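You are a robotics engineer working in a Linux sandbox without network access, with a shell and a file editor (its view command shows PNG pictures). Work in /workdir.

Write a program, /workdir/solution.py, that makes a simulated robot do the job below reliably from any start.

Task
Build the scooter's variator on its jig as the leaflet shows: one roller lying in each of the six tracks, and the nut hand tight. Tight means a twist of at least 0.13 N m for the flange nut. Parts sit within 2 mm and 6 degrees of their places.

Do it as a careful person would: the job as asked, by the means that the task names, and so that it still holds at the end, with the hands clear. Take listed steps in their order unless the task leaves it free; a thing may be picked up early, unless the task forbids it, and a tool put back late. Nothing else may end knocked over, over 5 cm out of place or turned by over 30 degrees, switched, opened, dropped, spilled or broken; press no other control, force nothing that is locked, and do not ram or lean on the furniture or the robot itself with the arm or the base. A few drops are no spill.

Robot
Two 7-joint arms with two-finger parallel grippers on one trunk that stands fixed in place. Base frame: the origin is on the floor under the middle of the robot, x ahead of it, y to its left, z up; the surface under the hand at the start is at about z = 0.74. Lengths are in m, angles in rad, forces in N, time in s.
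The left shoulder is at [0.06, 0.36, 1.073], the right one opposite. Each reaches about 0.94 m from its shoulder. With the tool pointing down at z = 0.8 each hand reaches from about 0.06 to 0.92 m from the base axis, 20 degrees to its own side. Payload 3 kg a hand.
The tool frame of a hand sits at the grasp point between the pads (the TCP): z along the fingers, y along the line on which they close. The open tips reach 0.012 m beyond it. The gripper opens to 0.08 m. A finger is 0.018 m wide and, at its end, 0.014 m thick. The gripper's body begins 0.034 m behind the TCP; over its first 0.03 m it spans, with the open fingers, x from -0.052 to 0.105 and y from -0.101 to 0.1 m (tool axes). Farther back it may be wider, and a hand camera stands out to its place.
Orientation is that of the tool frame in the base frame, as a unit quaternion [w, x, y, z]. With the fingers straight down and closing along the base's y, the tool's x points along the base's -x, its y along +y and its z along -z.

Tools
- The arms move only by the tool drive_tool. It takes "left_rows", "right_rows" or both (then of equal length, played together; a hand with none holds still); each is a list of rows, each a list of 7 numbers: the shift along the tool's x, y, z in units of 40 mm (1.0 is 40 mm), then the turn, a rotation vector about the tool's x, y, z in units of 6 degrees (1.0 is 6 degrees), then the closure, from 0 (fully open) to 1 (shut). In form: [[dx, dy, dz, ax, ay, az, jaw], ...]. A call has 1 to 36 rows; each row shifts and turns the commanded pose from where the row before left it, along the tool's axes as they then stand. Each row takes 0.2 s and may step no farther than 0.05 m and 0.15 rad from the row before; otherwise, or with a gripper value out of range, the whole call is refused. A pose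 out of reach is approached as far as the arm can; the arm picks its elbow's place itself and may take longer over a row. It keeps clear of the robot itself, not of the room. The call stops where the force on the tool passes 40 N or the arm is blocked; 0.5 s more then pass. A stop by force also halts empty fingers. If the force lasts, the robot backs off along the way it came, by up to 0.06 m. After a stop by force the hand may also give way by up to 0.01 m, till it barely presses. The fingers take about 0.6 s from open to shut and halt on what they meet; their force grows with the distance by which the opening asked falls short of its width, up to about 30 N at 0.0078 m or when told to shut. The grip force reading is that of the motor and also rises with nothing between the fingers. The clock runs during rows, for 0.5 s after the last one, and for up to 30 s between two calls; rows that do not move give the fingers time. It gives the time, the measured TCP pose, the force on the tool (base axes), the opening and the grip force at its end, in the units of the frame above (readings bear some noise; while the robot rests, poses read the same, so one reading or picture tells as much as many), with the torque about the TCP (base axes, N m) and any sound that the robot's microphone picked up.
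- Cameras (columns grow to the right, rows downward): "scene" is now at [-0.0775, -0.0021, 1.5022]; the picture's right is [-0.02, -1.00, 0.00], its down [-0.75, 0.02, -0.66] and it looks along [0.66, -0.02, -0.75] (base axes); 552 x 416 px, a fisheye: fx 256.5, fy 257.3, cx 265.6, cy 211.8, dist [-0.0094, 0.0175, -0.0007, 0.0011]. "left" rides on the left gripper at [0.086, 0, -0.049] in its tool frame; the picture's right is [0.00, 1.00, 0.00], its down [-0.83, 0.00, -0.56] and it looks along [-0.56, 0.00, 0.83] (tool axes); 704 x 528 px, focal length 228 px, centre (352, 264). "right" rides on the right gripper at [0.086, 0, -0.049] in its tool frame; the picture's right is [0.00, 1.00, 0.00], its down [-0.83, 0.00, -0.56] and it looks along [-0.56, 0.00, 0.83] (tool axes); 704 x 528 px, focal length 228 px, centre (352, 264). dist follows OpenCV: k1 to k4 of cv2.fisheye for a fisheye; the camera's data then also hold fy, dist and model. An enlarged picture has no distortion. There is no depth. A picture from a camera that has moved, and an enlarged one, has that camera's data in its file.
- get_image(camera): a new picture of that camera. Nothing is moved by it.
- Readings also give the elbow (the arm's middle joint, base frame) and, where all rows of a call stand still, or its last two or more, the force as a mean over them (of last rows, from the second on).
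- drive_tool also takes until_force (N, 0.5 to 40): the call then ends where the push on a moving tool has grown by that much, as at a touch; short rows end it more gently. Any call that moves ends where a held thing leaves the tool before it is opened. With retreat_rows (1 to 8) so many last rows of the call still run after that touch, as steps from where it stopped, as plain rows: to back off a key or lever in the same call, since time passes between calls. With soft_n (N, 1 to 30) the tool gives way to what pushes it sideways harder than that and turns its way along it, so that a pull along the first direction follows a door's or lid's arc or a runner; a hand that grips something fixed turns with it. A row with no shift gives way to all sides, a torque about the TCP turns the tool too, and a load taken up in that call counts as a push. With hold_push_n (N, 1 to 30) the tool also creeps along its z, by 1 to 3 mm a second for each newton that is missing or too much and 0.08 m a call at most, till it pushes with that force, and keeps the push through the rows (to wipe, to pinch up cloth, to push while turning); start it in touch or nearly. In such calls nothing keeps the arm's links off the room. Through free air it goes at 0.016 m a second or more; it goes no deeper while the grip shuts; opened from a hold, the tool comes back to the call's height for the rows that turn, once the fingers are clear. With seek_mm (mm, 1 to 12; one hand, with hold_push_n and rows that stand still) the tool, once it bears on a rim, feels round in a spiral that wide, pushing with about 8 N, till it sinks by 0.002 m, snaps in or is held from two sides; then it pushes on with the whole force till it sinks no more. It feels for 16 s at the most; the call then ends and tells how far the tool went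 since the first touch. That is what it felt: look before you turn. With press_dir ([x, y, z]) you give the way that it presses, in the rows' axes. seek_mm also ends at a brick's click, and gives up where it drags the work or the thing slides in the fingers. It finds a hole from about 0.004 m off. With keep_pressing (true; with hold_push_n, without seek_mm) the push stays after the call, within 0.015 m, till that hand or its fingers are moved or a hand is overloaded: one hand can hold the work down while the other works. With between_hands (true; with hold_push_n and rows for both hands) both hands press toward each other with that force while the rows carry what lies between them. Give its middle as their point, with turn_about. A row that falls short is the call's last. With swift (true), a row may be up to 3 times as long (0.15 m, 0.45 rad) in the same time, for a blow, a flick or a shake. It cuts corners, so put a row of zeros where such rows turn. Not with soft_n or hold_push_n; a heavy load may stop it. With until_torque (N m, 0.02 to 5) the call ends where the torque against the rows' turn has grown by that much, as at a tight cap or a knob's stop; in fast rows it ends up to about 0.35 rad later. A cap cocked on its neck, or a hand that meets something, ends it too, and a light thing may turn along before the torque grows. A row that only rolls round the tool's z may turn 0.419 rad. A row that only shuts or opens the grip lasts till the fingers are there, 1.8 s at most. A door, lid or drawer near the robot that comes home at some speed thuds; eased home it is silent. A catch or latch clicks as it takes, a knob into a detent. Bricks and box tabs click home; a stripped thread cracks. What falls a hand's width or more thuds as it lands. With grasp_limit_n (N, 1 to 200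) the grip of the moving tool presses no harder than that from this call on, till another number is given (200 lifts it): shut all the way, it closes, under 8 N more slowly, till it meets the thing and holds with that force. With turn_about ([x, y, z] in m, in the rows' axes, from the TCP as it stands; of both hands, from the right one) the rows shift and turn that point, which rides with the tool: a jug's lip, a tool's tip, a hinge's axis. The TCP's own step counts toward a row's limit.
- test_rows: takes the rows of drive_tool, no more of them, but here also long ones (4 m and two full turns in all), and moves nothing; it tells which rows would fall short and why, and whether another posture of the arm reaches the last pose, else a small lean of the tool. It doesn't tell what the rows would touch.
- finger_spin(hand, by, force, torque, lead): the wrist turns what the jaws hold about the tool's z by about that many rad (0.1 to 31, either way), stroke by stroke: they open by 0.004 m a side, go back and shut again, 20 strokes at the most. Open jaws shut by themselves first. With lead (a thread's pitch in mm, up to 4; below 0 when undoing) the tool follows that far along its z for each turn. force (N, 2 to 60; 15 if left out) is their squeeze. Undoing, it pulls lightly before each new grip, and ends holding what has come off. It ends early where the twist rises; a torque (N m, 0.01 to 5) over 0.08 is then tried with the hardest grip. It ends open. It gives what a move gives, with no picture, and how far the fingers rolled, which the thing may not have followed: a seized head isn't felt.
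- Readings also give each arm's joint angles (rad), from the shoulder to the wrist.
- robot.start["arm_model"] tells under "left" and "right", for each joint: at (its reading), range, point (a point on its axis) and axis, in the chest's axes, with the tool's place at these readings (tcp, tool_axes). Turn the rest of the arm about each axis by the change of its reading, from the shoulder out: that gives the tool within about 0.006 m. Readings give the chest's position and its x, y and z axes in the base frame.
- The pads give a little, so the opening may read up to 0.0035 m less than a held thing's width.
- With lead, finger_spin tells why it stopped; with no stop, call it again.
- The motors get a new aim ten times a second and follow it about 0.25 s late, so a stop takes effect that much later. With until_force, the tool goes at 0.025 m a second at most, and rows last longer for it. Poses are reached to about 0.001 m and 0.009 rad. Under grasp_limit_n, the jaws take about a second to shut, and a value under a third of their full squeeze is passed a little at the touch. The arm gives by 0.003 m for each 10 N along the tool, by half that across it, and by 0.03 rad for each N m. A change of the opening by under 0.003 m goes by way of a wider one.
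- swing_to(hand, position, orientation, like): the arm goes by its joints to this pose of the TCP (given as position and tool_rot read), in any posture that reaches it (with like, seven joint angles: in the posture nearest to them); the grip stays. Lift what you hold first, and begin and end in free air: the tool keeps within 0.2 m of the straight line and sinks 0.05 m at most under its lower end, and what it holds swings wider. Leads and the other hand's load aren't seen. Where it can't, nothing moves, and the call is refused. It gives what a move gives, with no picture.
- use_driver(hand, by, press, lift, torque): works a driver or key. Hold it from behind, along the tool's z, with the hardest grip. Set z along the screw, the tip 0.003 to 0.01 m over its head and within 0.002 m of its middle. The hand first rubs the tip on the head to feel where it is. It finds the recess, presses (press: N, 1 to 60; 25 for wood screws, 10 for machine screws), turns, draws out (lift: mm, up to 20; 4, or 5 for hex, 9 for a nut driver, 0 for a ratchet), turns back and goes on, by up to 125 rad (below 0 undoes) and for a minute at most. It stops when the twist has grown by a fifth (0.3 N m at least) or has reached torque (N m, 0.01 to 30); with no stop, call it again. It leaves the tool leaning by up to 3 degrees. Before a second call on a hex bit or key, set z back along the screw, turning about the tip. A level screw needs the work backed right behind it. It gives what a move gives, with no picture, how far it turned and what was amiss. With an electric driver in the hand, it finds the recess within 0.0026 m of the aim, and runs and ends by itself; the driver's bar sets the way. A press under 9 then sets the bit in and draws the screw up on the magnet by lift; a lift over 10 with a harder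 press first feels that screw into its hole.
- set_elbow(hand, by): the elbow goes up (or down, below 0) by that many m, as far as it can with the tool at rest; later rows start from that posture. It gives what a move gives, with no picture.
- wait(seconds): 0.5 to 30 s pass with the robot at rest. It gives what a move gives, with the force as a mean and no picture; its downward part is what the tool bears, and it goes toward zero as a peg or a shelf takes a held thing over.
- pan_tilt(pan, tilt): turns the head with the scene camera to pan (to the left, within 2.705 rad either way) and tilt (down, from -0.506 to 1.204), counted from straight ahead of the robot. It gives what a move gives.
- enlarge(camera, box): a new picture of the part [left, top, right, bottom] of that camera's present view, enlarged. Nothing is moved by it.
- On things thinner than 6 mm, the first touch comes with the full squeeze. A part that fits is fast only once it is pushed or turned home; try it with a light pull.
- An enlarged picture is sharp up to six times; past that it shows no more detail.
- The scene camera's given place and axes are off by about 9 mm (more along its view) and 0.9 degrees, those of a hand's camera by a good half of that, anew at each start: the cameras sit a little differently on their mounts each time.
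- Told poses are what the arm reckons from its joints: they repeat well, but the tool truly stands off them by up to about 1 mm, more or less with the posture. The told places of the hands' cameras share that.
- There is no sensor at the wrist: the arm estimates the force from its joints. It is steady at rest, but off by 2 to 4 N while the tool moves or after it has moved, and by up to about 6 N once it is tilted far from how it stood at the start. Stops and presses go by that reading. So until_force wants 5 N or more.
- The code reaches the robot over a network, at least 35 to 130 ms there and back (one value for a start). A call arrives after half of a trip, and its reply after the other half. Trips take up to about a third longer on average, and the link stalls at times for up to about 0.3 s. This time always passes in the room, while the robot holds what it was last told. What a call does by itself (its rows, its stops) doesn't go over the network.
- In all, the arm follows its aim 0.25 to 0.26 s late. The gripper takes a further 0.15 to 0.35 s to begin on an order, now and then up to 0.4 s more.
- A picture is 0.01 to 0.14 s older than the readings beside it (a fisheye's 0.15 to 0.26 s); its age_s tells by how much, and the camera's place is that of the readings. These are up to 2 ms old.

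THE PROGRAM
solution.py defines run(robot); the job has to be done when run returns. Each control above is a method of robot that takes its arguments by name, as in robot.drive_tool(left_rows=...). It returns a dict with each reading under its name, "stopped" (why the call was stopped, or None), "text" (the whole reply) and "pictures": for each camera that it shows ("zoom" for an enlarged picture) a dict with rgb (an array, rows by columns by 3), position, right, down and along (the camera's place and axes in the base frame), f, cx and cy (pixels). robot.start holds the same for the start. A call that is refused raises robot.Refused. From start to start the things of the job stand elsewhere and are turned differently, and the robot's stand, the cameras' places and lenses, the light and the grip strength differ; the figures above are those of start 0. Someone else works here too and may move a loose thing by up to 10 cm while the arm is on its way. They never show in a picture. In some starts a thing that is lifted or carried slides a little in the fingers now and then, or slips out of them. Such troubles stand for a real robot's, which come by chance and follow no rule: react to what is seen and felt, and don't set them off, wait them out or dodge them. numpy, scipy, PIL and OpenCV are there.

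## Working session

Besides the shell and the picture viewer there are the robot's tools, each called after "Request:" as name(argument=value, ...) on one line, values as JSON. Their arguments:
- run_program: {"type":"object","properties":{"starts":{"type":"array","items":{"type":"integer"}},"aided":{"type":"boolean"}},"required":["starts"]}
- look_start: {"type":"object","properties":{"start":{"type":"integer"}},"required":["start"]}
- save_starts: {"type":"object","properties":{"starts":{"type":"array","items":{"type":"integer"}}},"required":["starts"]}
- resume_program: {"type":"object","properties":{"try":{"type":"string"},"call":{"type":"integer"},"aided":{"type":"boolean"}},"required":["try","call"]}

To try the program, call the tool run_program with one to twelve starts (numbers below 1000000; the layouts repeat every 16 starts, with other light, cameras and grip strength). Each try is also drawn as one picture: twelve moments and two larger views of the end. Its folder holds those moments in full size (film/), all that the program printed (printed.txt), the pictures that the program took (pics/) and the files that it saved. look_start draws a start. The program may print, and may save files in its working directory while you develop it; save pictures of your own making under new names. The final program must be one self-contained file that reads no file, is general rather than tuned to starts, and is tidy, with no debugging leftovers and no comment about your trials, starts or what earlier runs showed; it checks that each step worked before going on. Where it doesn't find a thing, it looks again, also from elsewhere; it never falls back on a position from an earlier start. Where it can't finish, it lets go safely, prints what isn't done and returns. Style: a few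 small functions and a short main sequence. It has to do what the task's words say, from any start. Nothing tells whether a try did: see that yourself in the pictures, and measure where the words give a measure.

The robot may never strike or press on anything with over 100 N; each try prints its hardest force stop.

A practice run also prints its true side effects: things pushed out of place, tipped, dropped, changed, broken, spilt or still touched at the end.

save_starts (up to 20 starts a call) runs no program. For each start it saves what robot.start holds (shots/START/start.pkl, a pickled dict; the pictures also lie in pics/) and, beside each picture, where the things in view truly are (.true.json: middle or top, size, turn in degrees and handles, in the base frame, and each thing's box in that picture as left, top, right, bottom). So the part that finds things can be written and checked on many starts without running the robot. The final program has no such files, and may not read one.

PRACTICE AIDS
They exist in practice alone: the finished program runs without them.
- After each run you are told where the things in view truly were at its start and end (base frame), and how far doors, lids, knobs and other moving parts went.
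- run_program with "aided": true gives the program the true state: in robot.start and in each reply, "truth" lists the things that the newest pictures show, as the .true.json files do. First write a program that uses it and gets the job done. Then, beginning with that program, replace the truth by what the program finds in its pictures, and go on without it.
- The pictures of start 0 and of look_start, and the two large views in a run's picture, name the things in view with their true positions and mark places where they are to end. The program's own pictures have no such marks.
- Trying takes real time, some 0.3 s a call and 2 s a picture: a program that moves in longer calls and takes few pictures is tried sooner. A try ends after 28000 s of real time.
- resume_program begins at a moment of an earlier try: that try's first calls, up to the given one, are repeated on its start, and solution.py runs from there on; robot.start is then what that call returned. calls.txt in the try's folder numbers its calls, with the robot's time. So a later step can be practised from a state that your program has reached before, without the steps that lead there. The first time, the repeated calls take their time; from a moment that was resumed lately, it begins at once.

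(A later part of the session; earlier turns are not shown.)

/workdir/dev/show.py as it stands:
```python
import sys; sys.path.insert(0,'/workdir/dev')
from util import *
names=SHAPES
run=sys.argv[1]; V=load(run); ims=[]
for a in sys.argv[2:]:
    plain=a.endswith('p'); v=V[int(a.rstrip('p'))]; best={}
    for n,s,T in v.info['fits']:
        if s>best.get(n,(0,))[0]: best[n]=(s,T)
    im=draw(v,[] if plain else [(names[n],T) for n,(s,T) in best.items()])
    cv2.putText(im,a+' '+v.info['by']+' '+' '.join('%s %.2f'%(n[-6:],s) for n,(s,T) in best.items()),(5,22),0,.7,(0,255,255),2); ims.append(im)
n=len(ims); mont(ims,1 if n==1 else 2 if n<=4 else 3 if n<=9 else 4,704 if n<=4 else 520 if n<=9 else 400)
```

```bash
cd /workdir && awk '$1>795' runs/041_start130/log.txt | grep "PICK\|PRINT\|inspect \|held\|CHECK\|CHOOSE\|STOP\|scan " | cut -c1-250 | head -60; sed -n 112,126p runs/041_start135/log.txt | cut -c1-250
```

```text
 800.1 c426    look 114 left inspect [818.59 115.92 747.02] 36.50
 800.1 c426  inspect flange nut 0.65 [818.83 114.77 740.01] ax[-0. -0.  1.] yaw 10.9 moved [ 0.24 -1.16 -0.01]
 800.1 c426  PICK flange nut left cost 10.31 w 24.00 lean 15 tip 15 -> lean 15 tip 15 goal [625.21 -60.13 740.5 ] ax[0. 0. 1.] yaw 180.0 held [-0. -0. 12.] gz 7.5
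 811.9 c431      l travel<carry<set_down 37 [694.8   2.7 818.5] err [65.81 60.3  35.11] 60.9 gap 0.0 F [ 2.  -2.  -0.4] Mz -0.09 st 0.00 q 9 -5 55 4 22 52 m-0 STOP RAISED 
 811.9 c431  PRINT Setback: the flange nut has slipped out of the fingers.
 817.5 c435    look 115 left scan [625.1    2.45 740.  ] 125
 817.5 c436    look 116 left scan [775.1    2.71 740.  ] 125
 817.5 c436  scan 62.58 cpu 0.40 [('nut', 0.63, 741, 52, 747)]
 828.5 c440  CHECK flange nut False missing 1 [] strays []
 828.5 c440  CHOOSE cpu 0.73 ('left', np.float64(43.8), array([741.49,  51.85, 746.97]), True)
 836.8 c441      r retire<park<inspect 19 [ 520.7 -480.6 1100.2] err [ 0.7  -0.6   0.22] 0.3 gap 44.5 F [ 1.3  0.7 -0.9] Mz 0.37 st 0.00 q -1 -1 64 -14 -13 -14 m-15  
 844.2 c445    look 118 left inspect [741.49  51.85 746.97] 36.50
 844.2 c445  inspect flange nut 0.67 [741.44  51.46 754.15] ax[-0. -0. -1.] yaw 9.0 moved [-0.05 -0.41  0.18]
 844.2 c445  PICK flange nut left cost 5.45 w 23 lean 0 tip -0 -> lean 0 tip -0 goal [625.19 -45.13 754.5 ] ax[ 0.  0. -1.] yaw 135.0 held [ 2.   0.  13.5] gz 7.5
 848.2 c447  PRINT Setback: something is in the way of the fingers at the flange nut.
 856.2 c451    look 119 left scan [625.02  49.65 740.  ] 125
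 856.2 c452    look 120 left scan [775.02  49.91 740.  ] 125
 856.2 c452  scan 109.78 cpu 0.44 [('nut', 0.61, 742, 52, 747)]
 866.6 c456  CHECK flange nut False missing 1 [] strays []
 866.6 c456  CHOOSE cpu 0.71 ('left', np.float64(45.3), array([741.57,  51.74, 746.95]), True)
 875.0 c457      r retire<park<inspect 19 [ 520.  -479.5 1099.2] err [ 0.    0.5  -0.78] 0.5 gap 44.5 F [ 0.1 -0.4 -0.9] Mz 0.16 st 0.00 q -2 0 64 -14 -12 -14 m-15  
 880.9 c460    look 122 left inspect [741.57  51.74 746.95] 36.50
 880.9 c460  inspect flange nut 0.70 [741.31  51.44 754.11] ax[-0. -0. -1.] yaw -50.9 moved [-0.26 -0.32  0.16]
 880.9 c460  PICK flange nut left cost 5.19 w 23 lean 0 tip -0 -> lean 0 tip -0 goal [625.19 -45.13 754.5 ] ax[ 0.  0. -1.] yaw 165.0 held [ 2.   0.  13.5] gz 7.5
 893.4 c466    held True [ 2.2  -0.01 15.08] change [-0.07 -0.01  0.29] [-0.17  1.43 -8.67]
 898.2 c469  CHOOSE cpu 0.91 ('left', np.float64(35.8), array([625.19, -45.13, 747.  ]), True)
 904.4 c471    look 124 left inspect [625.19 -45.13 747.  ] 36.50
 904.4 c471  inspect flange nut 0.62 [625.34 -44.76 754.25] ax[ 0.  0. -1.] yaw -13.3 moved [0.17 0.39 0.25]
 904.4 c471  PICK flange nut left cost 12.89 w 23 lean 45 tip 45 -> lean 27 tip -27 goal [618.58 -75.13 753.86] ax[ 0.95  0.   -0.31] yaw 180.0 held [-6.24  0.   11.74] gz 11.7
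 913.4 c476      l travel<carry<set_down 31 [622.9 -48.7 819.9] err [ 9.54 26.43 35.61] 138.1 gap 0.0 F [ 2.6 -2.   0.1] Mz -0.04 st 0.34 q -1 -53 59 -49 46 48 m-49 STOP RAISED 
 913.4 c476  PRINT Setback: the flange nut has slipped out of the fingers.
 922.6 c480    look 125 left scan [625.19 -48.95 740.  ] 125
 922.6 c481    look 126 left scan [775.19 -48.69 740.  ] 125
 922.6 c481  scan 11.18 cpu 0.41 [('nut', 0.47, 627, -45, 747)]
 933.7 c485  CHECK flange nut False missing 1 [] strays []
 933.7 c485  CHOOSE cpu 0.88 ('left', np.float64(53.9), array([626.67, -44.63, 746.89]), True)
 942.1 c486      r retire<park<inspect 19 [ 520.  -480.3 1099.3] err [ 0.   -0.3  -0.68] 0.3 gap 44.5 F [-0.1 -1.4 -0.8] Mz 0.21 st 0.00 q -3 -1 64 -14 -12 -14 m-15  
 950.1 c489    look 128 left inspect [626.67 -44.63 746.89] 36.50
 950.1 c490    look 129 left inspect [626.67 -44.63 746.89] 130
 950.1 c490  inspect NOT FOUND
 958.5 c492    look 130 left scan [625.19 -44.88 740.  ] 125
 958.5 c493    look 131 left scan [775.19 -44.61 740.  ] 125
 958.5 c493  scan 15.26 cpu 0.36 [('nut', 0.61, 612, 33, 747)]
 958.5 c493  CHOOSE cpu 1.05 ('left', np.float64(33.0), array([612.23,  32.75, 746.75]), True)
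 967.3 c495    look 132 left inspect [612.23  32.75 746.75] 36.50
 967.3 c495  inspect flange nut 0.59 [611.98  32.26 754.31] ax[-0.  0. -1.] yaw -4.5 moved [-0.25 -0.48  0.56]
 967.3 c495  PICK flange nut left cost 11.76 w 23 lean 45 tip 45 -> lean 27 tip -27 goal [628.44   5.63 753.86] ax[-0.48 -0.82 -0.31] yaw 60.0 held [-4.24  0.   11.74] gz 11.7
 979.4 c501    held True [-4.89  0.06 10.83] change [-1.    0.06  0.85] [ 10.45  -1.13 -10.44]
 981.8 c502      l feel<set_down<fetch 7 [629.    8.6 759.9] err [0.29 0.21 1.74] 1.0 gap 20.7 F [ 1.4 -1.6 -0.9] Mz -0.03 st 0.32 q 48 -31 28 -92 -18 65 m-143 STOP stopped in row 7 (left hand): the force on the tool changed by as much as was asked; 
 984.4 c504  CHOOSE cpu 2.27 ('left', np.float64(15.9), array([625.11,  -0.13, 751.5 ]), False)
 990.3 c506    look 134 left inspect [625.11  -0.13 751.5 ] 36.50
 990.3 c506  inspect flange nut 0.73 [635.58   9.83 751.25] ax[-0.51 -0.86 -0.05] yaw 59.1 moved [ 6.88  3.96 -0.59]
 990.3 c506  PICK flange nut left cost 17.12 w 19 lean 48 tip 48 -> lean 45 tip -45 goal [765.21 -59.89 838.  ] ax[0. 0. 1.] yaw -87.9 held [ 0.73  0.   10.23] gz 105.0
1002.1 c512    held True [ 0.08 -0.18 10.54] change [-0.33 -0.18  0.29] [-14.86   0.03 -14.2 ]
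1013.0 c518  CHECK flange nut True missing 0 [([0.6, -0.4, 105.7], 1.0)] strays []
 122.9 c75     look 35 right view_work [665.02  39.78 812.  ] 52
 122.9 c75     fit check_seat 35 dark shim 0.08 [664.26  39.92 787.5 ] ax[0. 0. 1.] yaw 61.9
 122.9 c75   CHECK dark shim False missing 1 [] strays []
 122.9 c75   CHOOSE cpu 0.06 ('left', np.float64(7.4), array([545.99, 372.98, 753.09]), False)
 127.8 c76       r retire<park<inspect 20 [ 519.9 -480.1 1100.9] err [-0.1  -0.1   0.91] 0.2 gap 45.0 F [-0.4  0.7  0.6] Mz 0.01 st 0.00 q -2 -1 64 -14 -12 -14 m-15  
 132.0 c78       l travel<inspect<fetch 12 [546.7 373.6 824. ] err [-1.27  0.53 -0.33] 0.4 gap 34.0 F [ 0.2 -1.4 -0.1] Mz 0.17 st 0.29 q 4 -3 24 0 -6 17 m-2  
 132.0 c79     look 36 left inspect [545.99 372.98 753.09] 38.50
 132.0 c79   inspect dark shim 0.73 [546.21 373.46 751.95] ax[0. 0. 1.] yaw -0.4 moved [ 0.22  0.48 -0.14]
 132.0 c79   PICK dark shim left cost 7.71 w 27 lean 0 tip 0 -> lean 0 tip -0 goal [665.02  39.78 812.  ] ax[0. 0. 1.] yaw -43.0 held [ 2.   0.  11.2] gz 73.0
 133.9 c80       l travel<pick<pick 4 [547.2 374.  798.8] err [-1.02  0.55 -0.39] 0.2 gap 34.0 F [ 1.1 -1.2  0.5] Mz -0.01 st 0.43 q 4 -4 20 1 -6 21 m-2  
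 136.3 c81       l feel<pick<pick 8 [547.3 374.1 764.4] err [-0.92  0.65  2.21] 0.2 gap 34.0 F [ 0.7 -0.1  0.7] Mz 0.04 st 0.62 q 3 -5 16 1 -5 27 m-2 STOP stopped in row 8 (left hand): the force on the tool passed its limit at 40 N (the readings are 
 137.3 c82       l set_gap<pick<pick 1 [547.3 374.2 764.1] err [-0.9   0.74 -0.31] 0.2 gap 25.0 F [0.3 0.4 0.5] Mz -0.02 st 0.63 q 3 -5 16 1 -5 27 m-2  
 138.7 c83       l move<pick<pick 4 [547.7 374.1 784.3] err [-0.5   0.64 -0.11] 0.2 gap 25.0 F [ 1.5 -0.9  0.8] Mz 0.15 st 0.51 q 3 -4 19 1 -6 23 m-2  
 142.5 c84       l travel<carry<slide_on_shaft 16 [665.8  40.  861.1] err [ 0.    0.97 -0.05] 0.1 gap 25.0 F [ 1.1 -2.   0.4] Mz 0.12 st 0.00 q 16 -13 48 -7 15 39 m-15  
 142.5 c85     look 37 left regard [665.    40.75 849.95] 23.55
```

```bash
cd /workdir && sed -n 478,503p runs/041_start130/log.txt | cut -c1-250; sed -n 536,580p runs/041_start130/log.txt | grep "PICK\|feel<lay\|held\|CHECK\|TURN"| cut -c1-250
```

```text
 495.6 c258      r travel<carry<lay_roller 16 [761.4 -44.5 851.2] err [0.11 0.11 0.02] 0.3 gap 11.9 F [0.  0.4 1.4] Mz 0.28 st 0.63 q 19 -39 73 -63 18 62 m-69  
 495.6 c259    look 77 right regard [759.79 -38.64 833.8 ] 16.40
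 495.6 c259    fit regard 77 roller 0.52 [765.74 -36.24 832.58] ax[-0.96 -0.27  0.02] yaw -74.1
 495.6 c259    fit regard 77 roller 0.53 [765.83 -36.42 832.9 ] ax[-0.96 -0.27  0.02] yaw -73.9
 495.6 c259    fit regard 77 roller 0.53 [765.58 -35.91 832.09] ax[-0.96 -0.27  0.02] yaw -73.8
 495.6 c259    fit regard 77 roller 0.56 [765.78 -36.05 832.37] ax[-0.96 -0.27  0.02] yaw -73.7
 495.6 c259    held True [-11.71   0.03  14.34] change [0.   0.03 0.09] [-1.39  0.02 -0.34]
 495.6 c260    look 78 right lay_roller [765.21 -59.89 812.  ] 52
 495.6 c260    fit refit 78 sliding sheave 0.78 [766.07 -60.37 789.22] ax[-0.  0.  1.] yaw -163.8
 497.1 c261      r move<lay_roller<build_in 2 [760.9 -43.6 841.9] err [-0.22 -0.29 -0.53] 0.2 gap 11.9 F [ 0.4 -0.2  1.1] Mz 0.26 st 0.64 q 19 -39 72 -63 19 63 m-68  
 498.9 c262      r feel<lay_roller<build_in 6 [761.  -43.7 831.7] err [-0.66  1.64  3.27] 0.3 gap 11.9 F [-2.1  0.9  5.2] Mz 0.29 st 0.64 q 19 -39 72 -63 19 64 m-68  
 500.3 c263      r move<lay_roller<build_in 4 [761.1 -42.4 849.8] err [ 0.29 -0.25 -0.63] 0.2 gap 11.9 F [-0.5  1.4 -0.5] Mz -0.08 st 0.64 q 19 -39 73 -63 19 63 m-69  
 500.3 c264    look 79 right lay_roller [765.21 -59.89 812.  ] 52
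 500.3 c264    fit refit 79 sliding sheave 0.78 [765.57 -60.68 789.29] ax[-0.  0.  1.] yaw -162.5
 501.6 c265      r move<lay_roller<build_in 2 [760.4 -42.9 842.5] err [0.03 0.79 0.01] 0.1 gap 11.9 F [ 1.5  0.3 -1.2] Mz 0.08 st 0.61 q 19 -39 72 -64 18 63 m-69  
 503.4 c266      r feel<lay_roller<build_in 6 [760.7 -44.6 831.9] err [-0.21  1.12  3.41] 0.2 gap 11.9 F [-1.7 -0.3  3.7] Mz 0.28 st 0.61 q 19 -39 71 -63 18 63 m-69  
 504.8 c267      r move<lay_roller<build_in 4 [759.9 -42.6 850.4] err [-0.16 -0.07 -0.09] 0.1 gap 11.9 F [-0.1 -0.8 -0.9] Mz 0.36 st 0.60 q 19 -39 72 -64 18 62 m-70  
 504.8 c268    look 80 right lay_roller [765.21 -59.89 812.  ] 52
 504.8 c268    fit refit 80 sliding sheave 0.77 [765.72 -60.62 789.34] ax[-0.  0.  1.] yaw -162.8
 506.1 c269      r move<lay_roller<build_in 2 [759.7 -43.9 842.4] err [-0.14 -0.08 -0.14] 0.3 gap 11.9 F [ 0.3 -0.5  0.1] Mz 0.17 st 0.59 q 19 -39 71 -64 18 62 m-69  
 507.9 c270      r feel<lay_roller<build_in 6 [760.3 -44.8 831.9] err [-0.08  1.05  3.36] 0.3 gap 11.9 F [-1.4  0.1  5.9] Mz 0.19 st 0.60 q 19 -39 70 -64 18 63 m-69  
 509.3 c271      r move<lay_roller<build_in 4 [760.1 -42.8 851.3] err [ 0.57 -0.14  0.76] 0.3 gap 11.9 F [ 1.1 -0.8  0.2] Mz 0.14 st 0.62 q 22 -41 73 -63 17 63 m-70  
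 509.3 c272    look 81 right lay_roller [765.21 -59.89 812.  ] 52
 509.3 c272    fit refit 81 sliding sheave 0.76 [765.95 -60.79 789.46] ax[-0.  0.  1.] yaw -162.9
 510.6 c273      r move<lay_roller<build_in 2 [761.2 -43.9 843. ] err [-0.13 -0.29  0.34] 0.3 gap 11.9 F [ 0.8 -0.5 -0.4] Mz 0.25 st 0.64 q 22 -41 73 -63 17 63 m-70  
 512.3 c274      r feel<lay_roller<build_in 6 [760.9 -44.7 835.9] err [-0.96  0.94  7.24] 0.3 gap 11.9 F [ 0.1 -0.3  0.6] Mz 0.20 st 0.63 q 21 -41 72 -63 17 64 m-69 STOP stopped in row 6 (right hand): the force on the tool changed by as much as was a
 544.8 c301    held True [-11.71   0.41  14.22] change [ 0.    0.39 -0.13] [ 1.23 -0.05 -0.61]
 559.3 c310  CHECK roller False missing 1 [([-13.4, -17.2, 67.5], 1.0), ([6.5, -21.2, 67.5], 1.0), ([21.2, -4.3, 67.8], 1.0), ([14.7, 14.9, 67.6], 1.0), ([-20.8, 2.9, 67.6], 1.0)] strays []
```

```bash
cd /workdir && sed -n 466,477p runs/041_start130/log.txt | cut -c1-250;  sed -n 580,640p runs/041_start130/log.txt | grep "PICK\|feel<lay\|held\|CHECK\|TURN"| cut -c1-250; python3 dev/show.py 041_start130 77 78 81 86
```

```text
 476.3 c251    fit refit 75 sliding sheave 0.88 [765.93 -60.27 789.52] ax[-0.  0.  1.] yaw -163.7
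 476.3 c251  TURNED 60.00 now -163.74
 476.3 c251  bring cpu 1.49
 476.3 c251  CHOOSE cpu 4.88 ('right', np.float64(12.8), array([ 569.13, -274.22,  747.96]), False)
 485.4 c252      r travel<inspect<fetch 12 [ 570.3 -247.9  817.9] err [-0.08 -0.11  0.2 ] 0.2 gap 19.7 F [0.6 1.5 0.4] Mz 0.22 st 0.13 q 15 -43 55 -27 4 28 m-32  
 485.4 c253    look 76 right inspect [ 569.13 -274.22  747.96] 33.00
 485.4 c253  inspect roller 0.64 [ 575.36 -275.19  748.62] ax[-0.99  0.16 -0.01] yaw -9.1 moved [-0.19  0.06  0.57]
 485.4 c253  PICK roller right cost 13.50 w 13 lean 30 tip 30 -> lean 20 tip 20 goal [765.85 -36.92 811.8 ] ax[-0.96 -0.28 -0.  ] yaw -73.8 held [-12.2   0.   13.6] gz 71.8
 487.4 c254      r travel<pick<pick 5 [ 567.2 -277.5  801.3] err [-0.51  0.28 -0.09] 0.3 gap 19.7 F [ 1.2 -1.   1.8] Mz 0.12 st 0.15 q 14 -45 52 -30 2 29 m-35  
 489.4 c255      r feel<pick<pick 7 [ 567.6 -277.3  766.5] err [-0.54  0.55  0.1 ] 0.3 gap 19.4 F [0.3 0.9 2. ] Mz 0.29 st 0.18 q 12 -48 50 -28 3 34 m-32  
 490.4 c256      r set_gap<pick<pick 1 [ 567.6 -277.   766.7] err [-0.54  0.85  0.3 ] 0.4 gap 11.9 F [1.  0.6 0.8] Mz 0.41 st 0.18 q 12 -48 50 -27 3 34 m-32  
 491.8 c257      r move<pick<pick 4 [ 567.7 -277.3  786.4] err [-0.19  0.51  0.  ] 0.3 gap 11.9 F [ 0.8  1.2 -0.2] Mz 0.27 st 0.16 q 13 -46 52 -29 3 31 m-33  
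 559.3 c310  CHECK roller False missing 1 [([-13.4, -17.2, 67.5], 1.0), ([6.5, -21.2, 67.5], 1.0), ([21.2, -4.3, 67.8], 1.0), ([14.7, 14.9, 67.6], 1.0), ([-20.8, 2.9, 67.6], 1.0)] strays []
 565.1 c312  PICK roller right cost 6.01 w 13 lean 0 tip -0 -> lean 15 tip 15 goal [764.06 -36.38 812.02] ax[-0.95 -0.32 -0.  ] yaw -71.2 held [-12.2   0.   13.6] gz 72.0
 576.3 c318    held True [-11.99  -0.06  13.55] change [ 0.   -0.06  0.31] [-0.29 -0.01  0.21]
 579.6 c321      r feel<lay_roller<build_in 6 [760.3 -45.9 828.2] err [-0.2   0.47  0.03] 0.4 gap 11.9 F [ 2.   0.1 -0.2] Mz 0.36 st 0.52 q 23 -39 68 -66 14 63 m-74  
 584.1 c325  CHECK roller True missing 0 [([-13.5, -17.1, 67.3], 1.0), ([6.4, -21.2, 67.2], 1.0), ([21.1, -4.3, 67.5], 1.0), ([14.6, 14.9, 67.1], 1.0), ([-6.1, 19.6, 67.3], 1.0), ([-20.8, 2.9, 67.2], 1.0)] strays []
```

View /tmp/m.png

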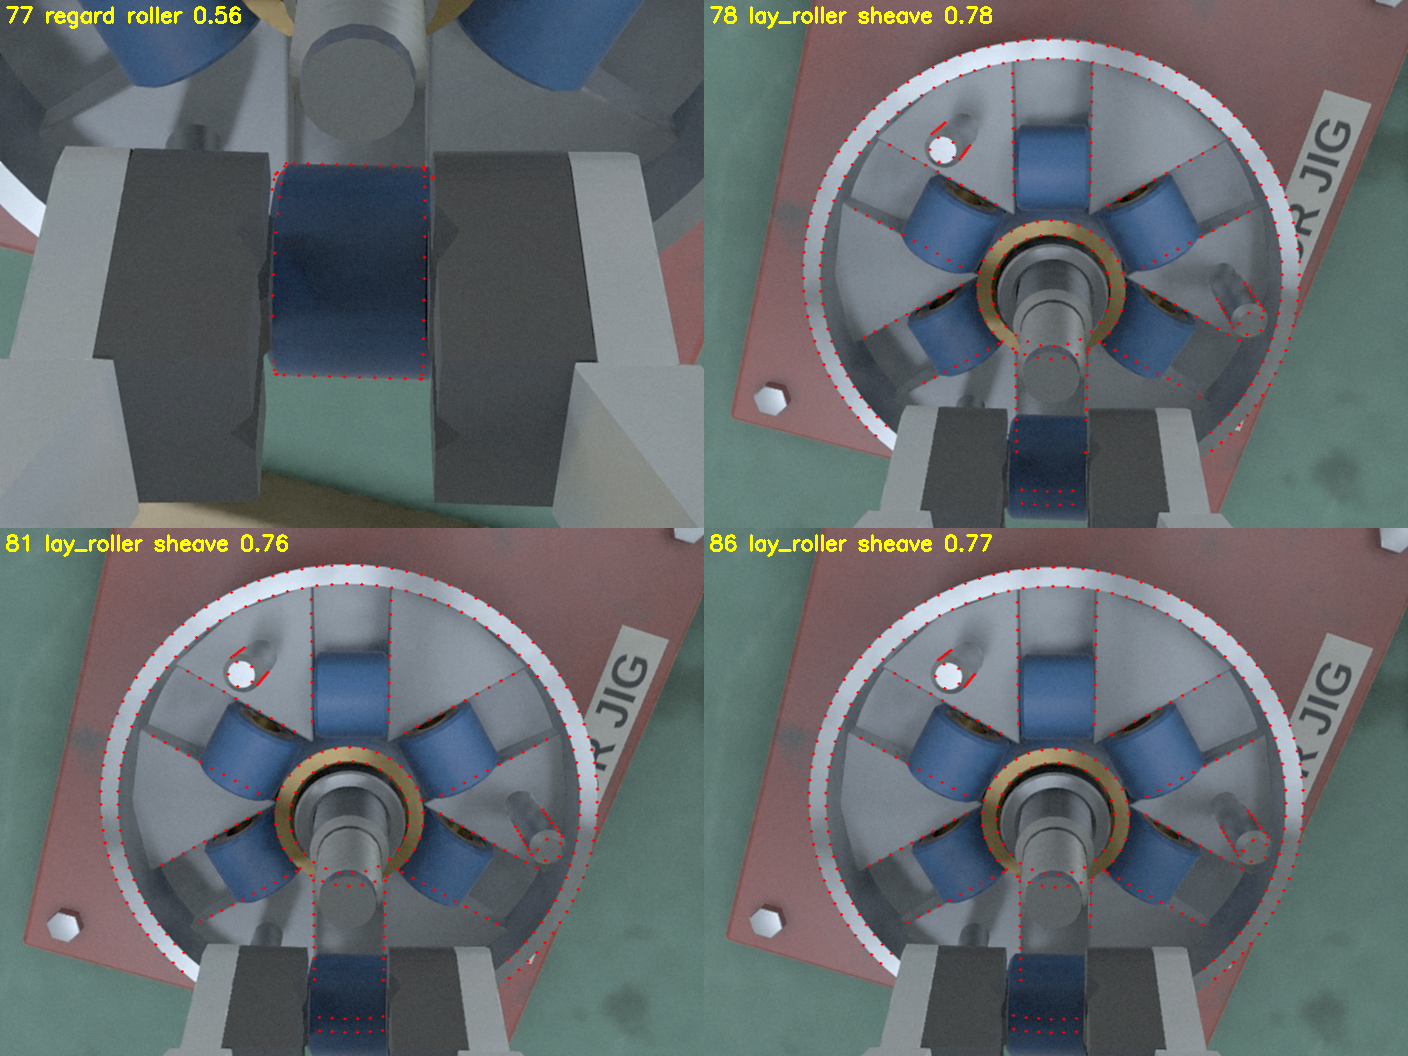

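```bash
cd /workdir && for s in 128 129 130 131 132 133 135 136 137 138 139; do echo $s; grep "tighten" runs/041_start$s/log.txt | grep -v "look\|let_go" | tail -4 | sed -E 's/.*([lr] [a-z_<]+) [0-9]+ (\[[^]]*\]).*(gap [0-9.]+) F.*(Mz [-0-9.]+) st.* m-?[0-9]+ ?(STOP.{0,70})?.*/\1 \2 \3 \4 \5/' ; done; cat runs/041_start128/printed.txt | head; ls runs/041_start128
```

```text
128
r tighten<persist<run [714.7 -10.1 847.2] gap 18.2 Mz 0.02 STOP stopped in row 3 (right hand): the torque grew by the amount asked; t
r tighten<persist<run [714.9  -9.6 846.9] gap 28.5 Mz 0.05 
r set_gap<tighten<persist [714.6  -9.6 846.9] gap 18.2 Mz 0.04 
r tighten<persist<run [714.8  -9.3 847.1] gap 19.8 Mz 0.50 
129
r tighten<persist<run [765.4 -10.4 847.1] gap 18.9 Mz 0.24 STOP stopped in row 3 (right hand): the torque grew by the amount asked; t
r tighten<persist<run [765.4 -10.4 848. ] gap 27.6 Mz -0.01 
r set_gap<tighten<persist [765.3 -10.4 847.3] gap 18.6 Mz 0.31 
r tighten<persist<run [765.2  -9.7 847.8] gap 21.3 Mz 0.12 
130
r tighten<persist<run [765.  -60.2 848.1] gap 18.4 Mz 0.35 
r tighten<persist<run [765.  -60.2 848.1] gap 18.4 Mz 0.61 
r tighten<persist<run [765.4 -59.5 848. ] gap 19.0 Mz 0.65 
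r tighten<persist<run [765.8 -59.7 847.6] gap 21.1 Mz 0.45 
131
r tighten<persist<run [811.9 -12.2 850.6] gap 28.3 Mz 0.19 
r set_gap<tighten<persist [809.2  -9.4 850.4] gap 18.2 Mz 0.22 
r tighten<persist<run [808.3  -8.4 850.5] gap 18.8 Mz 0.75 
r tighten<persist<run [808.6  -6.7 851. ] gap 20.7 Mz 0.13 
132
l tighten<persist<run [811.2  40.3 848.8] gap 28.3 Mz 0.13 
l set_gap<tighten<persist [811.2  40.3 848.6] gap 18.4 Mz 0.05 
l tighten<persist<run [811.7  41.3 848.7] gap 18.4 Mz 0.41 
l tighten<persist<run [812.6  42.7 848.8] gap 20.7 Mz 0.30 
133
r set_gap<tighten<persist [715.3 -10.3 848.2] gap 18.5 Mz -0.04 
r tighten<persist<run [715.  -10.4 848.1] gap 18.5 Mz -0.17 
r tighten<persist<run [714.7 -10.5 848.3] gap 18.5 Mz 0.15 
r tighten<persist<run [714.8  -9.4 848. ] gap 20.0 Mz 0.12 
135
l tighten<persist<run [665.1  39.3 847.3] gap 27.5 Mz 0.05 
l set_gap<tighten<persist [665.   39.6 847.5] gap 18.5 Mz 0.01 
l tighten<persist<run [665.   39.8 847.4] gap 18.5 Mz 0.18 
l tighten<persist<run [665.1  39.8 847.4] gap 20.0 Mz 0.35 
136
r set_gap<tighten<persist [ 714.9 -110.1  847.8] gap 18.6 Mz 0.01 
r tighten<persist<run [ 714.8 -110.2  847.7] gap 18.6 Mz 0.01 
r tighten<persist<run [ 714.8 -110.2  847.7] gap 18.6 Mz 0.18 
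r tighten<persist<run [ 714.7 -110.1  847.6] gap 20.8 Mz 0.17 
137
r tighten<persist<run [864.  -10.1 852.1] gap 18.4 Mz 0.33 
r tighten<persist<run [864.2 -10.6 850.9] gap 28.4 Mz 0.00 
r set_gap<tighten<persist [864.5 -10.6 851.3] gap 18.4 Mz 0.15 
r tighten<persist<run [865.1 -10.  851.7] gap 20.6 Mz 0.27 
138
r tighten<persist<run [ 814.9 -110.1  848.3] gap 18.2 Mz -0.06 STOP stopped in row 3 (right hand): the torque grew by the amount asked; t
r tighten<persist<run [ 814.8 -109.8  848.3] gap 28.3 Mz -0.02 
r set_gap<tighten<persist [ 815.1 -109.9  848.2] gap 18.2 Mz 0.04 
r tighten<persist<run [ 815.  -109.8  848.2] gap 20.8 Mz 0.22 
139
r set_gap<tighten<persist [ 665.1 -110.1  847. ] gap 18.5 Mz -0.10 
r tighten<persist<run [ 665.1 -110.   847. ] gap 18.5 Mz 0.18 
r tighten<persist<run [ 665.1 -110.1  846.9] gap 18.5 Mz -0.03 
r tighten<persist<run [ 665.  -110.   847.5] gap 19.9 Mz 0.17 
sim 712 real 1299 cpu 48 nudge-shim stage-roller nudge-bush
calls.txt
film
film.png
log.txt
pics
printed.txt
solution.py
views.pkl
```

```bash
cd /workdir && awk '$1>868' runs/041_start131/log.txt | grep -v "look\|fit see_nut" | cut -c1-215 | sed -n 1,130p | awk 'NR>30' | cut -c1-200
```

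```text
 919.1 c416    fit regard 100 bright washer 0.72 [814.53  -9.7  848.38] ax[0.   0.03 1.  ] yaw 167.4
 919.1 c416    fit regard 100 bright washer 0.72 [814.24  -9.67 848.05] ax[0.01 0.03 1.  ] yaw 167.4
 919.1 c416    fit regard 100 bright washer 0.72 [814.33  -9.68 848.15] ax[0.01 0.03 1.  ] yaw 167.4
 919.1 c416    held True [-2.26 -0.08  7.63] change [ 0.16 -0.08 -0.1 ] [-1.66 -0.16 -0.73]
 920.3 c417      l move<lower<slide_on_shaft 2 [814.   -9.5 857.5] err [ 0.12  0.38 -0.47] 0.2 gap 20.2 F [ 0.7 -0.6 -0.6] Mz 0.02 st 0.56 q 32 -46 48 -147 10 67 m-160  
 921.7 c418      l feel<lower<slide_on_shaft 4 [814.   -9.3 844. ] err [ 0.12  0.58 -0.15] 0.2 gap 20.2 F [ 1.6  0.2 -0.1] Mz -0.09 st 0.58 q 31 -47 47 -146 10 68 m-159  
 921.7 c418  LOWERED [0. 0. 0.]
 923.2 c419      l set_gap<let_go<slide_on_shaft 1 [813.9  -9.2 844. ] err [ 0.02  0.68 -0.15] 0.2 gap 27.2 F [ 2.  -0.1  0. ] Mz -0.06 st 0.58 q 31 -47 47 -146 10 68 m-159  
 924.7 c420      l let_go<slide_on_shaft<build_in 4 [813.8  -9.3 889. ] err [-0.08  0.58 -0.15] 0.2 gap 27.2 F [ 0.6  0.5 -1.4] Mz -0.01 st 0.53 q 32 -45 50 -147 9 64 m-160  
 931.9 c421      l travel<view_work<check_work 32 [768.5  19.9 906.6] err [ 0.47  0.67 -0.13] 0.3 gap 45.1 F [ 0.1 -0.3 -1.1] Mz 0.15 st 0.68 q 16 -14 69 5 17 58 m-0  
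 931.9 c422    fit refit 101 ramp plate 0.61 [814.78  -9.56 816.64] ax[-0. -0.  1.] yaw -56.2
 931.9 c422    fit check_seat 101 bright washer 0.67 [814.57  -9.03 829.35] ax[-0.01  0.    1.  ] yaw 61.8
 931.9 c422  CHECK bright washer True missing 0 [([0.2, 0.7, 90.6], 1.0)] strays []
 931.9 c422  CHOOSE cpu 0.09 ('right', np.float64(4.2), array([598.85,  95.64, 747.03]), False)
 937.0 c423      l retire<park<inspect 20 [ 519.6  479.6 1100.1] err [-0.44 -0.41  0.14] 0.3 gap 45.1 F [ 1.2 -0.7 -1.6] Mz -0.16 st 0.00 q 4 1 64 -16 -19 -14 m-15  
 943.6 c425      r travel<inspect<fetch 23 [593.9 111.6 810.7] err [-1.06 -2.39 -4.62] 0.5 gap 25.8 F [-1.5 -0.1  0.6] Mz 0.15 st 0.14 q 21 -37 72 -40 31 58 m-48  
 944.6 c426      r travel<inspect<fetch 2 [596.  113.9 815.7] err [ 1.04 -0.09  0.38] 0.3 gap 25.8 F [-1.2 -0.2  0.4] Mz 0.04 st 0.17 q 21 -37 72 -40 32 58 m-48  
 944.6 c427  inspect flange nut 0.60 [598.44  94.85 740.25] ax[-0.  0.  1.] yaw 42.3 moved [-0.41 -0.78  0.22]
 944.6 c427  PICK flange nut right cost 4.16 w 19 lean 20 tip 20 -> lean 20 tip 20 goal [814.4   -9.68 838.  ] ax[0. 0. 1.] yaw -177.6 held [-5.62  0.   10.57] gz 105.0
 946.6 c428      r travel<pick<pick 5 [599.6  92.9 794.5] err [ 0.8  -0.36  0.36] 0.2 gap 25.8 F [0.8 0.1 1. ] Mz 0.22 st 0.00 q 21 -38 68 -40 30 57 m-48  
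 948.8 c429      r feel<pick<pick 8 [599.5  93.8 760.2] err [0.71 0.54 1.06] 0.2 gap 25.8 F [-0.9  0.5  2.1] Mz 0.09 st 0.07 q 20 -38 66 -39 31 61 m-47  
 950.0 c430      r set_gap<pick<pick 1 [599.5  93.7 759.8] err [0.71 0.44 0.66] 0.2 gap 18.2 F [0.  0.2 2.4] Mz 0.11 st 0.07 q 20 -38 66 -39 31 61 m-47  
 951.4 c431      r move<pick<pick 4 [599.7  93.  779.5] err [ 0.9  -0.26  0.36] 0.2 gap 18.2 F [-0.2  0.1  0.1] Mz 0.04 st 0.02 q 20 -38 67 -39 30 59 m-47  
 956.1 c432      r travel<carry<slide_on_shaft 20 [815.5 -10.1 869.5] err [-0.29 -0.47  0.95] 0.4 gap 18.2 F [-0.6 -2.2  1.2] Mz 0.09 st 0.44 q 32 -48 48 -135 7 64 m-148  
 956.1 c433    fit regard 103 flange nut 0.67 [813.44 -10.05 849.75] ax[-0.01 -0.    1.  ] yaw -177.0
 956.1 c433    fit regard 103 flange nut 0.67 [813.51 -10.05 849.84] ax[-0.01 -0.    1.  ] yaw -177.0
 956.1 c433    fit regard 103 flange nut 0.69 [813.36 -10.05 849.64] ax[-0.01 -0.    1.  ] yaw -177.0
 956.1 c433    fit regard 103 flange nut 0.69 [813.43 -10.05 849.74] ax[-0.01 -0.    1.  ] yaw -176.9
 956.1 c433    held True [-6.4  -0.05 11.21] change [-0.82 -0.05 -0.08] [ 0.28 -0.02 -0.73]
 957.4 c434      r move<lower<slide_on_shaft 2 [816.1 -10.2 869.4] err [-0.48 -0.53  0.57] 0.4 gap 18.2 F [-1.3 -1.9  0.7] Mz -0.01 st 0.45 q 32 -48 48 -134 8 64 m-148  
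 958.9 c435      r feel<lower<slide_on_shaft 3 [816.3  -9.7 859.1] err [-0.28 -0.03  1.35] 0.3 gap 18.2 F [-1.5  0.3  3.3] Mz 0.21 st 0.49 q 31 -48 48 -134 8 65 m-147 STOP stopped in row 3 (right hand
 958.9 c435  LOWERED [0. 0. 0.]
 960.4 c436      r set_gap<let_go<slide_on_shaft 1 [816.1 -10.6 859. ] err [-0.47 -0.91 -0.1 ] 0.3 gap 25.2 F [-0.9 -1.3  1.1] Mz 0.33 st 0.48 q 31 -48 48 -134 8 65 m-147  
 961.9 c437      r let_go<slide_on_shaft<build_in 4 [816.8 -10.3 904.2] err [ 0.23 -0.61  0.1 ] 0.3 gap 25.2 F [-0.1  0.8 -0.9] Mz -0.27 st 0.46 q 33 -47 51 -135 8 61 m-148  
 968.9 c438      r travel<view_work<check_work 30 [772.3 -31.7 887.9] err [-0.2  -0.79  0.71] 0.3 gap 45.1 F [-0.3  0.4  1.5] Mz 0.18 st 0.64 q 15 -14 67 5 16 59 m-0  
 968.9 c439    fit refit 104 ramp plate 0.74 [814.84  -9.25 816.62] ax[-0. -0.  1.] yaw -55.7
 968.9 c439    fit check_seat 104 flange nut 0.61 [815.01  -9.22 838.76] ax[0.   0.01 1.  ] yaw 62.3
 968.9 c439  CHECK flange nut True missing 0 [([0.6, 0.5, 105.8], 1.0)] strays []
 971.9 c440      r travel<tighten<persist 7 [810.4 -11.8 878.8] err [-0.16  0.1   0.14] 0.3 gap 28.3 F [ 0.  -1.7  2.3] Mz 0.08 st 0.27 q 18 -20 39 4 13 57 m-7  
 971.9 c441  NUT 98.97 62.13
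 973.8 c442      r tighten<persist<run 4 [809.6 -10.1 878.4] err [-0.36 -0.25 -0.26] 0.2 gap 28.3 F [-0.6 -0.8  1.8] Mz -0.10 st 0.36 q 6 -20 41 36 22 57 m32  
 975.4 c443      r feel<tighten<persist 5 [809.7 -10.5 858.7] err [-0.26 -0.65  0.08] 0.3 gap 28.3 F [-1.2 -0.5  0.7] Mz 0.31 st 0.37 q 6 -20 40 36 22 59 m33  
 976.8 c444      r set_gap<tighten<persist 1 [809.7  -9.8 858.5] err [-0.26  0.05 -0.12] 0.3 gap 18.2 F [0.9 0.1 0.8] Mz 0.34 st 0.39 q 6 -19 41 35 22 59 m32  
 977.8 c445      r tighten<persist<run 2 [809.8  -9.  858.8] err [-0.23 -0.09  0.93] 0.2 gap 18.2 F [-5.9 -4.2  3.2] Mz 0.16 st 0.51 q 2 -19 45 48 26 61 m47  
 980.3 c446      r tighten<persist<run 5 [811.8 -13.  858.9] err [0.25 0.09 0.33] 0.4 gap 28.3 F [-1.6  0.5  1.3] Mz 0.08 st 0.42 q 26 -18 41 -21 8 63 m-36  
 981.5 c447      r set_gap<tighten<persist 1 [811.5 -12.9 858.8] err [-0.2   0.13  0.03] 0.2 gap 18.2 F [-1.9 -0.3  1.2] Mz -0.04 st 0.41 q 26 -18 41 -21 8 62 m-36  
 983.3 c448      r tighten<persist<run 6 [810.   -9.1 858.5] err [-0.03 -0.19  0.88] 0.2 gap 18.2 F [-1.2 -2.3  3.8] Mz 0.17 st 0.51 q 0 -17 44 48 27 60 m48  
 985.3 c449      r tighten<persist<run 5 [811.4 -12.4 858.1] err [-0.15  0.69 -0.22] 0.2 gap 28.3 F [-0.5 -0.9  1.7] Mz 0.09 st 0.40 q 25 -17 40 -21 8 62 m-35  
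 986.7 c450      r set_gap<tighten<persist 1 [811.4 -12.8 858. ] err [-0.06 -0.13 -0.19] 0.3 gap 18.2 F [-2.3  0.4  2.5] Mz 0.23 st 0.40 q 25 -17 40 -21 8 62 m-35  
 988.6 c451      r tighten<persist<run 6 [810.1  -8.8 857.8] err [0.07 0.11 0.43] 0.3 gap 18.2 F [-4.6  0.7  2.2] Mz 0.13 st 0.52 q 1 -18 45 48 26 61 m48  
 988.6 c452  NUT 98.56 -10.09
 992.3 c453      r tighten<persist<run 5 [812.4 -12.5 857.5] err [ 0.86  0.58 -0.71] 0.4 gap 28.3 F [ 0.5 -1.1  1.3] Mz 0.19 st 0.41 q 25 -18 40 -21 8 62 m-35  
 993.5 c454      r set_gap<tighten<persist 1 [811.8 -11.9 858. ] err [-0.26  0.83  0.21] 0.4 gap 18.2 F [-1.8 -0.7  0.6] Mz -0.04 st 0.42 q 25 -18 41 -21 8 63 m-35  
 995.3 c455      r tighten<persist<run 6 [810.9  -9.  857.9] err [ 0.87 -0.09  0.64] 0.3 gap 18.2 F [ 3.3 -1.8  0.5] Mz 0.13 st 0.52 q 0 -16 44 47 27 61 m47  
 997.9 c456      r tighten<persist<run 5 [812.7 -13.5 858. ] err [ 1.15 -0.41  0.04] 0.4 gap 28.3 F [-1.  -0.9  0.9] Mz 0.22 st 0.42 q 24 -16 41 -22 8 62 m-36  
 999.1 c457      r set_gap<tighten<persist 1 [811.4 -12.9 859.1] err [-0.84  0.43  1.11] 0.0 gap 18.2 F [ 0.2 -0.3  1.1] Mz 0.16 st 0.40 q 24 -16 41 -22 8 62 m-36  
1001.0 c458      r tighten<persist<run 6 [810.3  -8.9 858.8] err [0.27 0.01 1.79] 0.2 gap 18.2 F [-0.8 -1.7  2.2] Mz 0.15 st 0.51 q -2 -15 44 47 28 60 m47  
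1003.1 c459      r tighten<persist<run 5 [811.6 -13.1 858.3] err [ 0.05 -0.01  0.59] 0.3 gap 28.0 F [-0.7 -0.4  0.7] Mz 0.06 st 0.42 q 23 -15 41 -23 9 62 m-36  
1005.1 c460      r set_gap<tighten<persist 1 [811.5 -13.  857.8] err [-0.08  0.09 -0.27] 0.6 gap 18.2 F [1.9 1.2 1.5] Mz 0.10 st 0.41 q 23 -15 41 -22 9 62 m-35  
1006.9 c461      r tighten<persist<run 6 [809.9  -8.7 857.7] err [-0.13  0.21  0.94] 0.6 gap 18.2 F [ 2.  -0.4  1.5] Mz 0.03 st 0.51 q -1 -16 44 48 27 60 m48  
1006.9 c462  NUT 97.95 -10.77
1009.2 c463      r tighten<persist<run 5 [811.4 -13.9 857.4] err [-0.1  -0.85 -0.21] 0.3 gap 28.3 F [ 0.9 -1.5  0.1] Mz 0.17 st 0.38 q 24 -16 39 -21 8 62 m-35  
1010.4 c464      r set_gap<tighten<persist 1 [810.7 -13.5 857.4] err [-0.74  0.06 -0.08] 0.3 gap 18.2 F [-0.6 -1.9  0.2] Mz 0.23 st 0.37 q 24 -16 39 -21 8 62 m-35  
1012.3 c465      r tighten<persist<run 6 [809.   -8.6 857.2] err [-1.03  0.31 -0.16] 0.3 gap 18.2 F [-2.3 -3.3  0.7] Mz 0.02 st 0.50 q -2 -15 44 47 28 60 m48  
1014.4 c466      r tighten<persist<run 5 [812.2 -13.1 857.3] err [ 0.65 -0.01 -0.06] 0.4 gap 28.3 F [-0.9  0.2  1.1] Mz 0.09 st 0.43 q 23 -15 41 -22 9 62 m-35  
1015.7 c467      r set_gap<tighten<persist 1 [811.4 -12.7 857.9] err [-0.54  0.39  0.58] 0.2 gap 18.2 F [-3.   1.3  1.2] Mz -0.11 st 0.42 q 23 -15 41 -22 9 62 m-35  
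1017.5 c468      r tighten<persist<run 6 [810.   -8.9 857.7] err [-0.03  0.01  0.59] 0.4 gap 18.2 F [ 0.5 -0.8  0.3] Mz 0.19 st 0.50 q -3 -14 43 47 29 60 m48  
1019.5 c469      r tighten<persist<run 5 [811.8 -12.4 857.8] err [0.25 0.69 0.69] 0.3 gap 28.3 F [-0.2 -0.2  1.8] Mz 0.05 st 0.41 q 24 -16 40 -22 8 62 m-35  
1021.0 c470      r set_gap<tighten<persist 1 [811.4 -12.9 856.8] err [-0.3  -0.23 -0.72] 0.3 gap 18.2 F [-2.2 -0.9  1. ] Mz 0.25 st 0.40 q 24 -16 40 -22 8 62 m-35  
1022.8 c471      r tighten<persist<run 6 [809.8  -8.7 856.8] err [-0.23  0.21 -0.06] 0.6 gap 18.2 F [ 0.3 -2.   0.8] Mz 0.09 st 0.51 q -2 -15 44 47 28 61 m48  
1022.8 c472  NUT 97.46 -10.61
1025.8 c473      r tighten<persist<run 5 [811.8 -12.4 857. ] err [ 0.29  0.66 -0.12] 0.6 gap 28.3 F [0.  1.5 1.4] Mz 0.16 st 0.41 q 23 -15 40 -21 9 62 m-34  
1027.8 c474      r set_gap<tighten<persist 1 [811.7 -12.4 856.8] err [ 0.02  0.26 -0.25] 0.2 gap 18.2 F [1.5 3.8 1.2] Mz 0.16 st 0.41 q 23 -15 40 -21 9 62 m-34  
1029.6 c475      r tighten<persist<run 6 [810.6  -9.  856.5] err [ 0.57 -0.09 -0.37] 0.3 gap 18.2 F [0.4 1.  1.2] Mz 0.12 st 0.51 q -3 -14 43 46 28 61 m48  
1032.6 c476      r tighten<persist<run 5 [812.1 -14.2 857. ] err [ 0.55 -1.11  0.13] 0.4 gap 28.3 F [-1.1 -0.9  1.5] Mz 0.08 st 0.40 q 22 -14 40 -23 10 62 m-36  
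1033.6 c477      r set_gap<tighten<persist 1 [810.9 -13.2 856.6] err [-0.98  0.55 -0.35] 0.4 gap 18.2 F [-2.1  0.3  1.6] Mz 0.08 st 0.40 q 22 -14 40 -23 10 61 m-35  
1035.4 c478      r tighten<persist<run 6 [809.3  -8.6 856.5] err [-0.73  0.31 -0.12] 0.3 gap 18.2 F [-6.  -4.4  1.7] Mz 0.01 st 0.51 q -4 -13 44 46 29 61 m48  
1037.9 c479      r tighten<persist<run 5 [811.5 -12.9 856.3] err [-0.05  0.19 -0.32] 0.2 gap 28.3 F [-0.2 -0.3  0.8] Mz 0.09 st 0.41 q 21 -13 40 -23 10 61 m-35  
1039.1 c480      r set_gap<tighten<persist 1 [810.8 -12.8 856.2] err [-0.72  0.17 -0.23] 0.4 gap 18.2 F [-2.5  1.1  2. ] Mz 0.05 st 0.40 q 21 -13 40 -23 10 61 m-35  
1040.9 c481      r tighten<persist<run 6 [809.7  -8.8 856.1] err [-0.33  0.11 -0.27] 0.2 gap 18.2 F [-4.6 -0.5  0.2] Mz 0.07 st 0.51 q -5 -12 44 45 30 61 m48  
1040.9 c482  NUT 96.83 -9.79
1043.3 c483      r tighten<persist<run 5 [813.1 -13.4 856.2] err [ 1.54 -0.3  -0.29] 0.3 gap 28.3 F [-0.3 -0.8  1.9] Mz 0.17 st 0.43 q 21 -12 40 -24 10 62 m-36  
1044.6 c484      r set_gap<tighten<persist 1 [811.4 -12.6 856.5] err [-1.08  0.68  0.19] 0.3 gap 18.2 F [-2.   0.3  2.6] Mz 0.21 st 0.42 q 21 -12 40 -24 10 61 m-35  
1046.5 c485      r tighten<persist<run 6 [810.   -8.5 856.5] err [-0.03  0.41  0.26] 0.2 gap 18.2 F [1.4 1.3 0. ] Mz 0.38 st 0.51 q -6 -11 43 45 30 61 m48  
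1049.1 c486      r tighten<persist<run 5 [811.1 -12.2 856.1] err [-0.45  0.89 -0.14] 0.3 gap 28.3 F [-0.5 -1.2 -0.2] Mz 0.16 st 0.39 q 20 -11 39 -24 11 61 m-35  
1050.3 c487      r set_gap<tighten<persist 1 [811.4 -12.4 856. ] err [ 0.12  0.15 -0.15] 0.1 gap 18.2 F [ 0.6 -1.2  0.5] Mz 0.14 st 0.40 q 20 -11 39 -24 11 61 m-35  
1052.9 c488      r tighten<persist<run 6 [810.2  -8.6 855.9] err [ 0.17  0.31 -0.09] 0.1 gap 18.2 F [-2.  -1.9  0.7] Mz 0.19 st 0.52 q -4 -12 44 46 29 61 m48  
1055.7 c489      r tighten<persist<run 5 [812.5 -13.  855. ] err [ 0.95  0.09 -0.98] 0.2 gap 28.3 F [-0.2 -1.   1.5] Mz 0.15 st 0.42 q 21 -13 40 -24 10 62 m-36  
1056.9 c490      r set_gap<tighten<persist 1 [811.5 -12.2 855.1] err [-0.62  0.83 -0.29] 0.1 gap 18.2 F [-2.2  0.8  1.7] Mz 0.12 st 0.42 q 21 -13 40 -24 10 62 m-36  
1058.7 c491      r tighten<persist<run 6 [810.3  -8.6 855. ] err [ 0.27  0.31 -0.73] 0.5 gap 18.2 F [-0.1  0.8  0.5] Mz 0.20 st 0.52 q -5 -11 43 46 30 61 m48  
1058.7 c492  NUT 96.19 -10.67
1062.1 c493      r tighten<persist<run 5 [811.9 -13.4 855.4] err [ 0.39 -0.35 -0.45] 0.2 gap 28.3 F [-0.5 -1.7  0.8] Mz 0.19 st 0.40 q 20 -12 39 -23 11 61 m-35  
1063.3 c494      r set_gap<tighten<persist 1 [811.  -12.6 856.2] err [-0.74  0.66  0.62] 0.4 gap 18.2 F [-1.1 -0.7  0.5] Mz 0.24 st 0.41 q 20 -12 40 -23 11 61 m-35  
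1065.2 c495      r tighten<persist<run 6 [809.5  -8.4 855.9] err [-0.53  0.51  0.3 ] 0.4 gap 18.2 F [ 0.6 -1.6  0.6] Mz 0.29 st 0.51 q -6 -10 43 45 30 61 m48  
1067.3 c496      r tighten<persist<run 5 [811.6 -13.5 856. ] err [ 0.05 -0.41  0.4 ] 0.4 gap 28.3 F [ 0.  -0.4 -0.1] Mz 0.22 st 0.41 q 20 -11 40 -24 11 61 m-36  
1068.7 c497      r set_gap<tighten<persist 1 [810.8 -12.6 856.2] err [-0.78  0.73  0.36] 0.1 gap 18.2 F [-1.2  0.7 -0.1] Mz 0.21 st 0.41 q 20 -11 40 -24 11 61 m-36  
1070.6 c498      r tighten<persist<run 6 [809.6  -8.5 855.9] err [-0.43  0.41  0.55] 0.3 gap 18.2 F [-5.2 -2.7 -1.1] Mz 0.08 st 0.52 q -5 -12 44 45 30 61 m47  
1072.7 c499      r tighten<persist<run 5 [811.7 -12.4 855.8] err [0.15 0.69 0.45] 0.3 gap 28.3 F [ 0.4 -0.3  1.2] Mz -0.02 st 0.42 q 21 -12 40 -24 11 61 m-35  
1074.7 c500      r set_gap<tighten<persist 1 [811.5 -12.  855.9] err [-0.14  0.67  0.28] 0.1 gap 18.2 F [-3.   1.1  2.3] Mz -0.08 st 0.42 q 21 -12 40 -24 11 61 m-35  
1076.5 c501      r tighten<persist<run 6 [810.1  -8.7 855.7] err [0.07 0.21 0.6 ] 0.1 gap 18.2 F [0.4 2.4 1.7] Mz 0.08 st 0.52 q -6 -11 43 45 30 61 m48  
```

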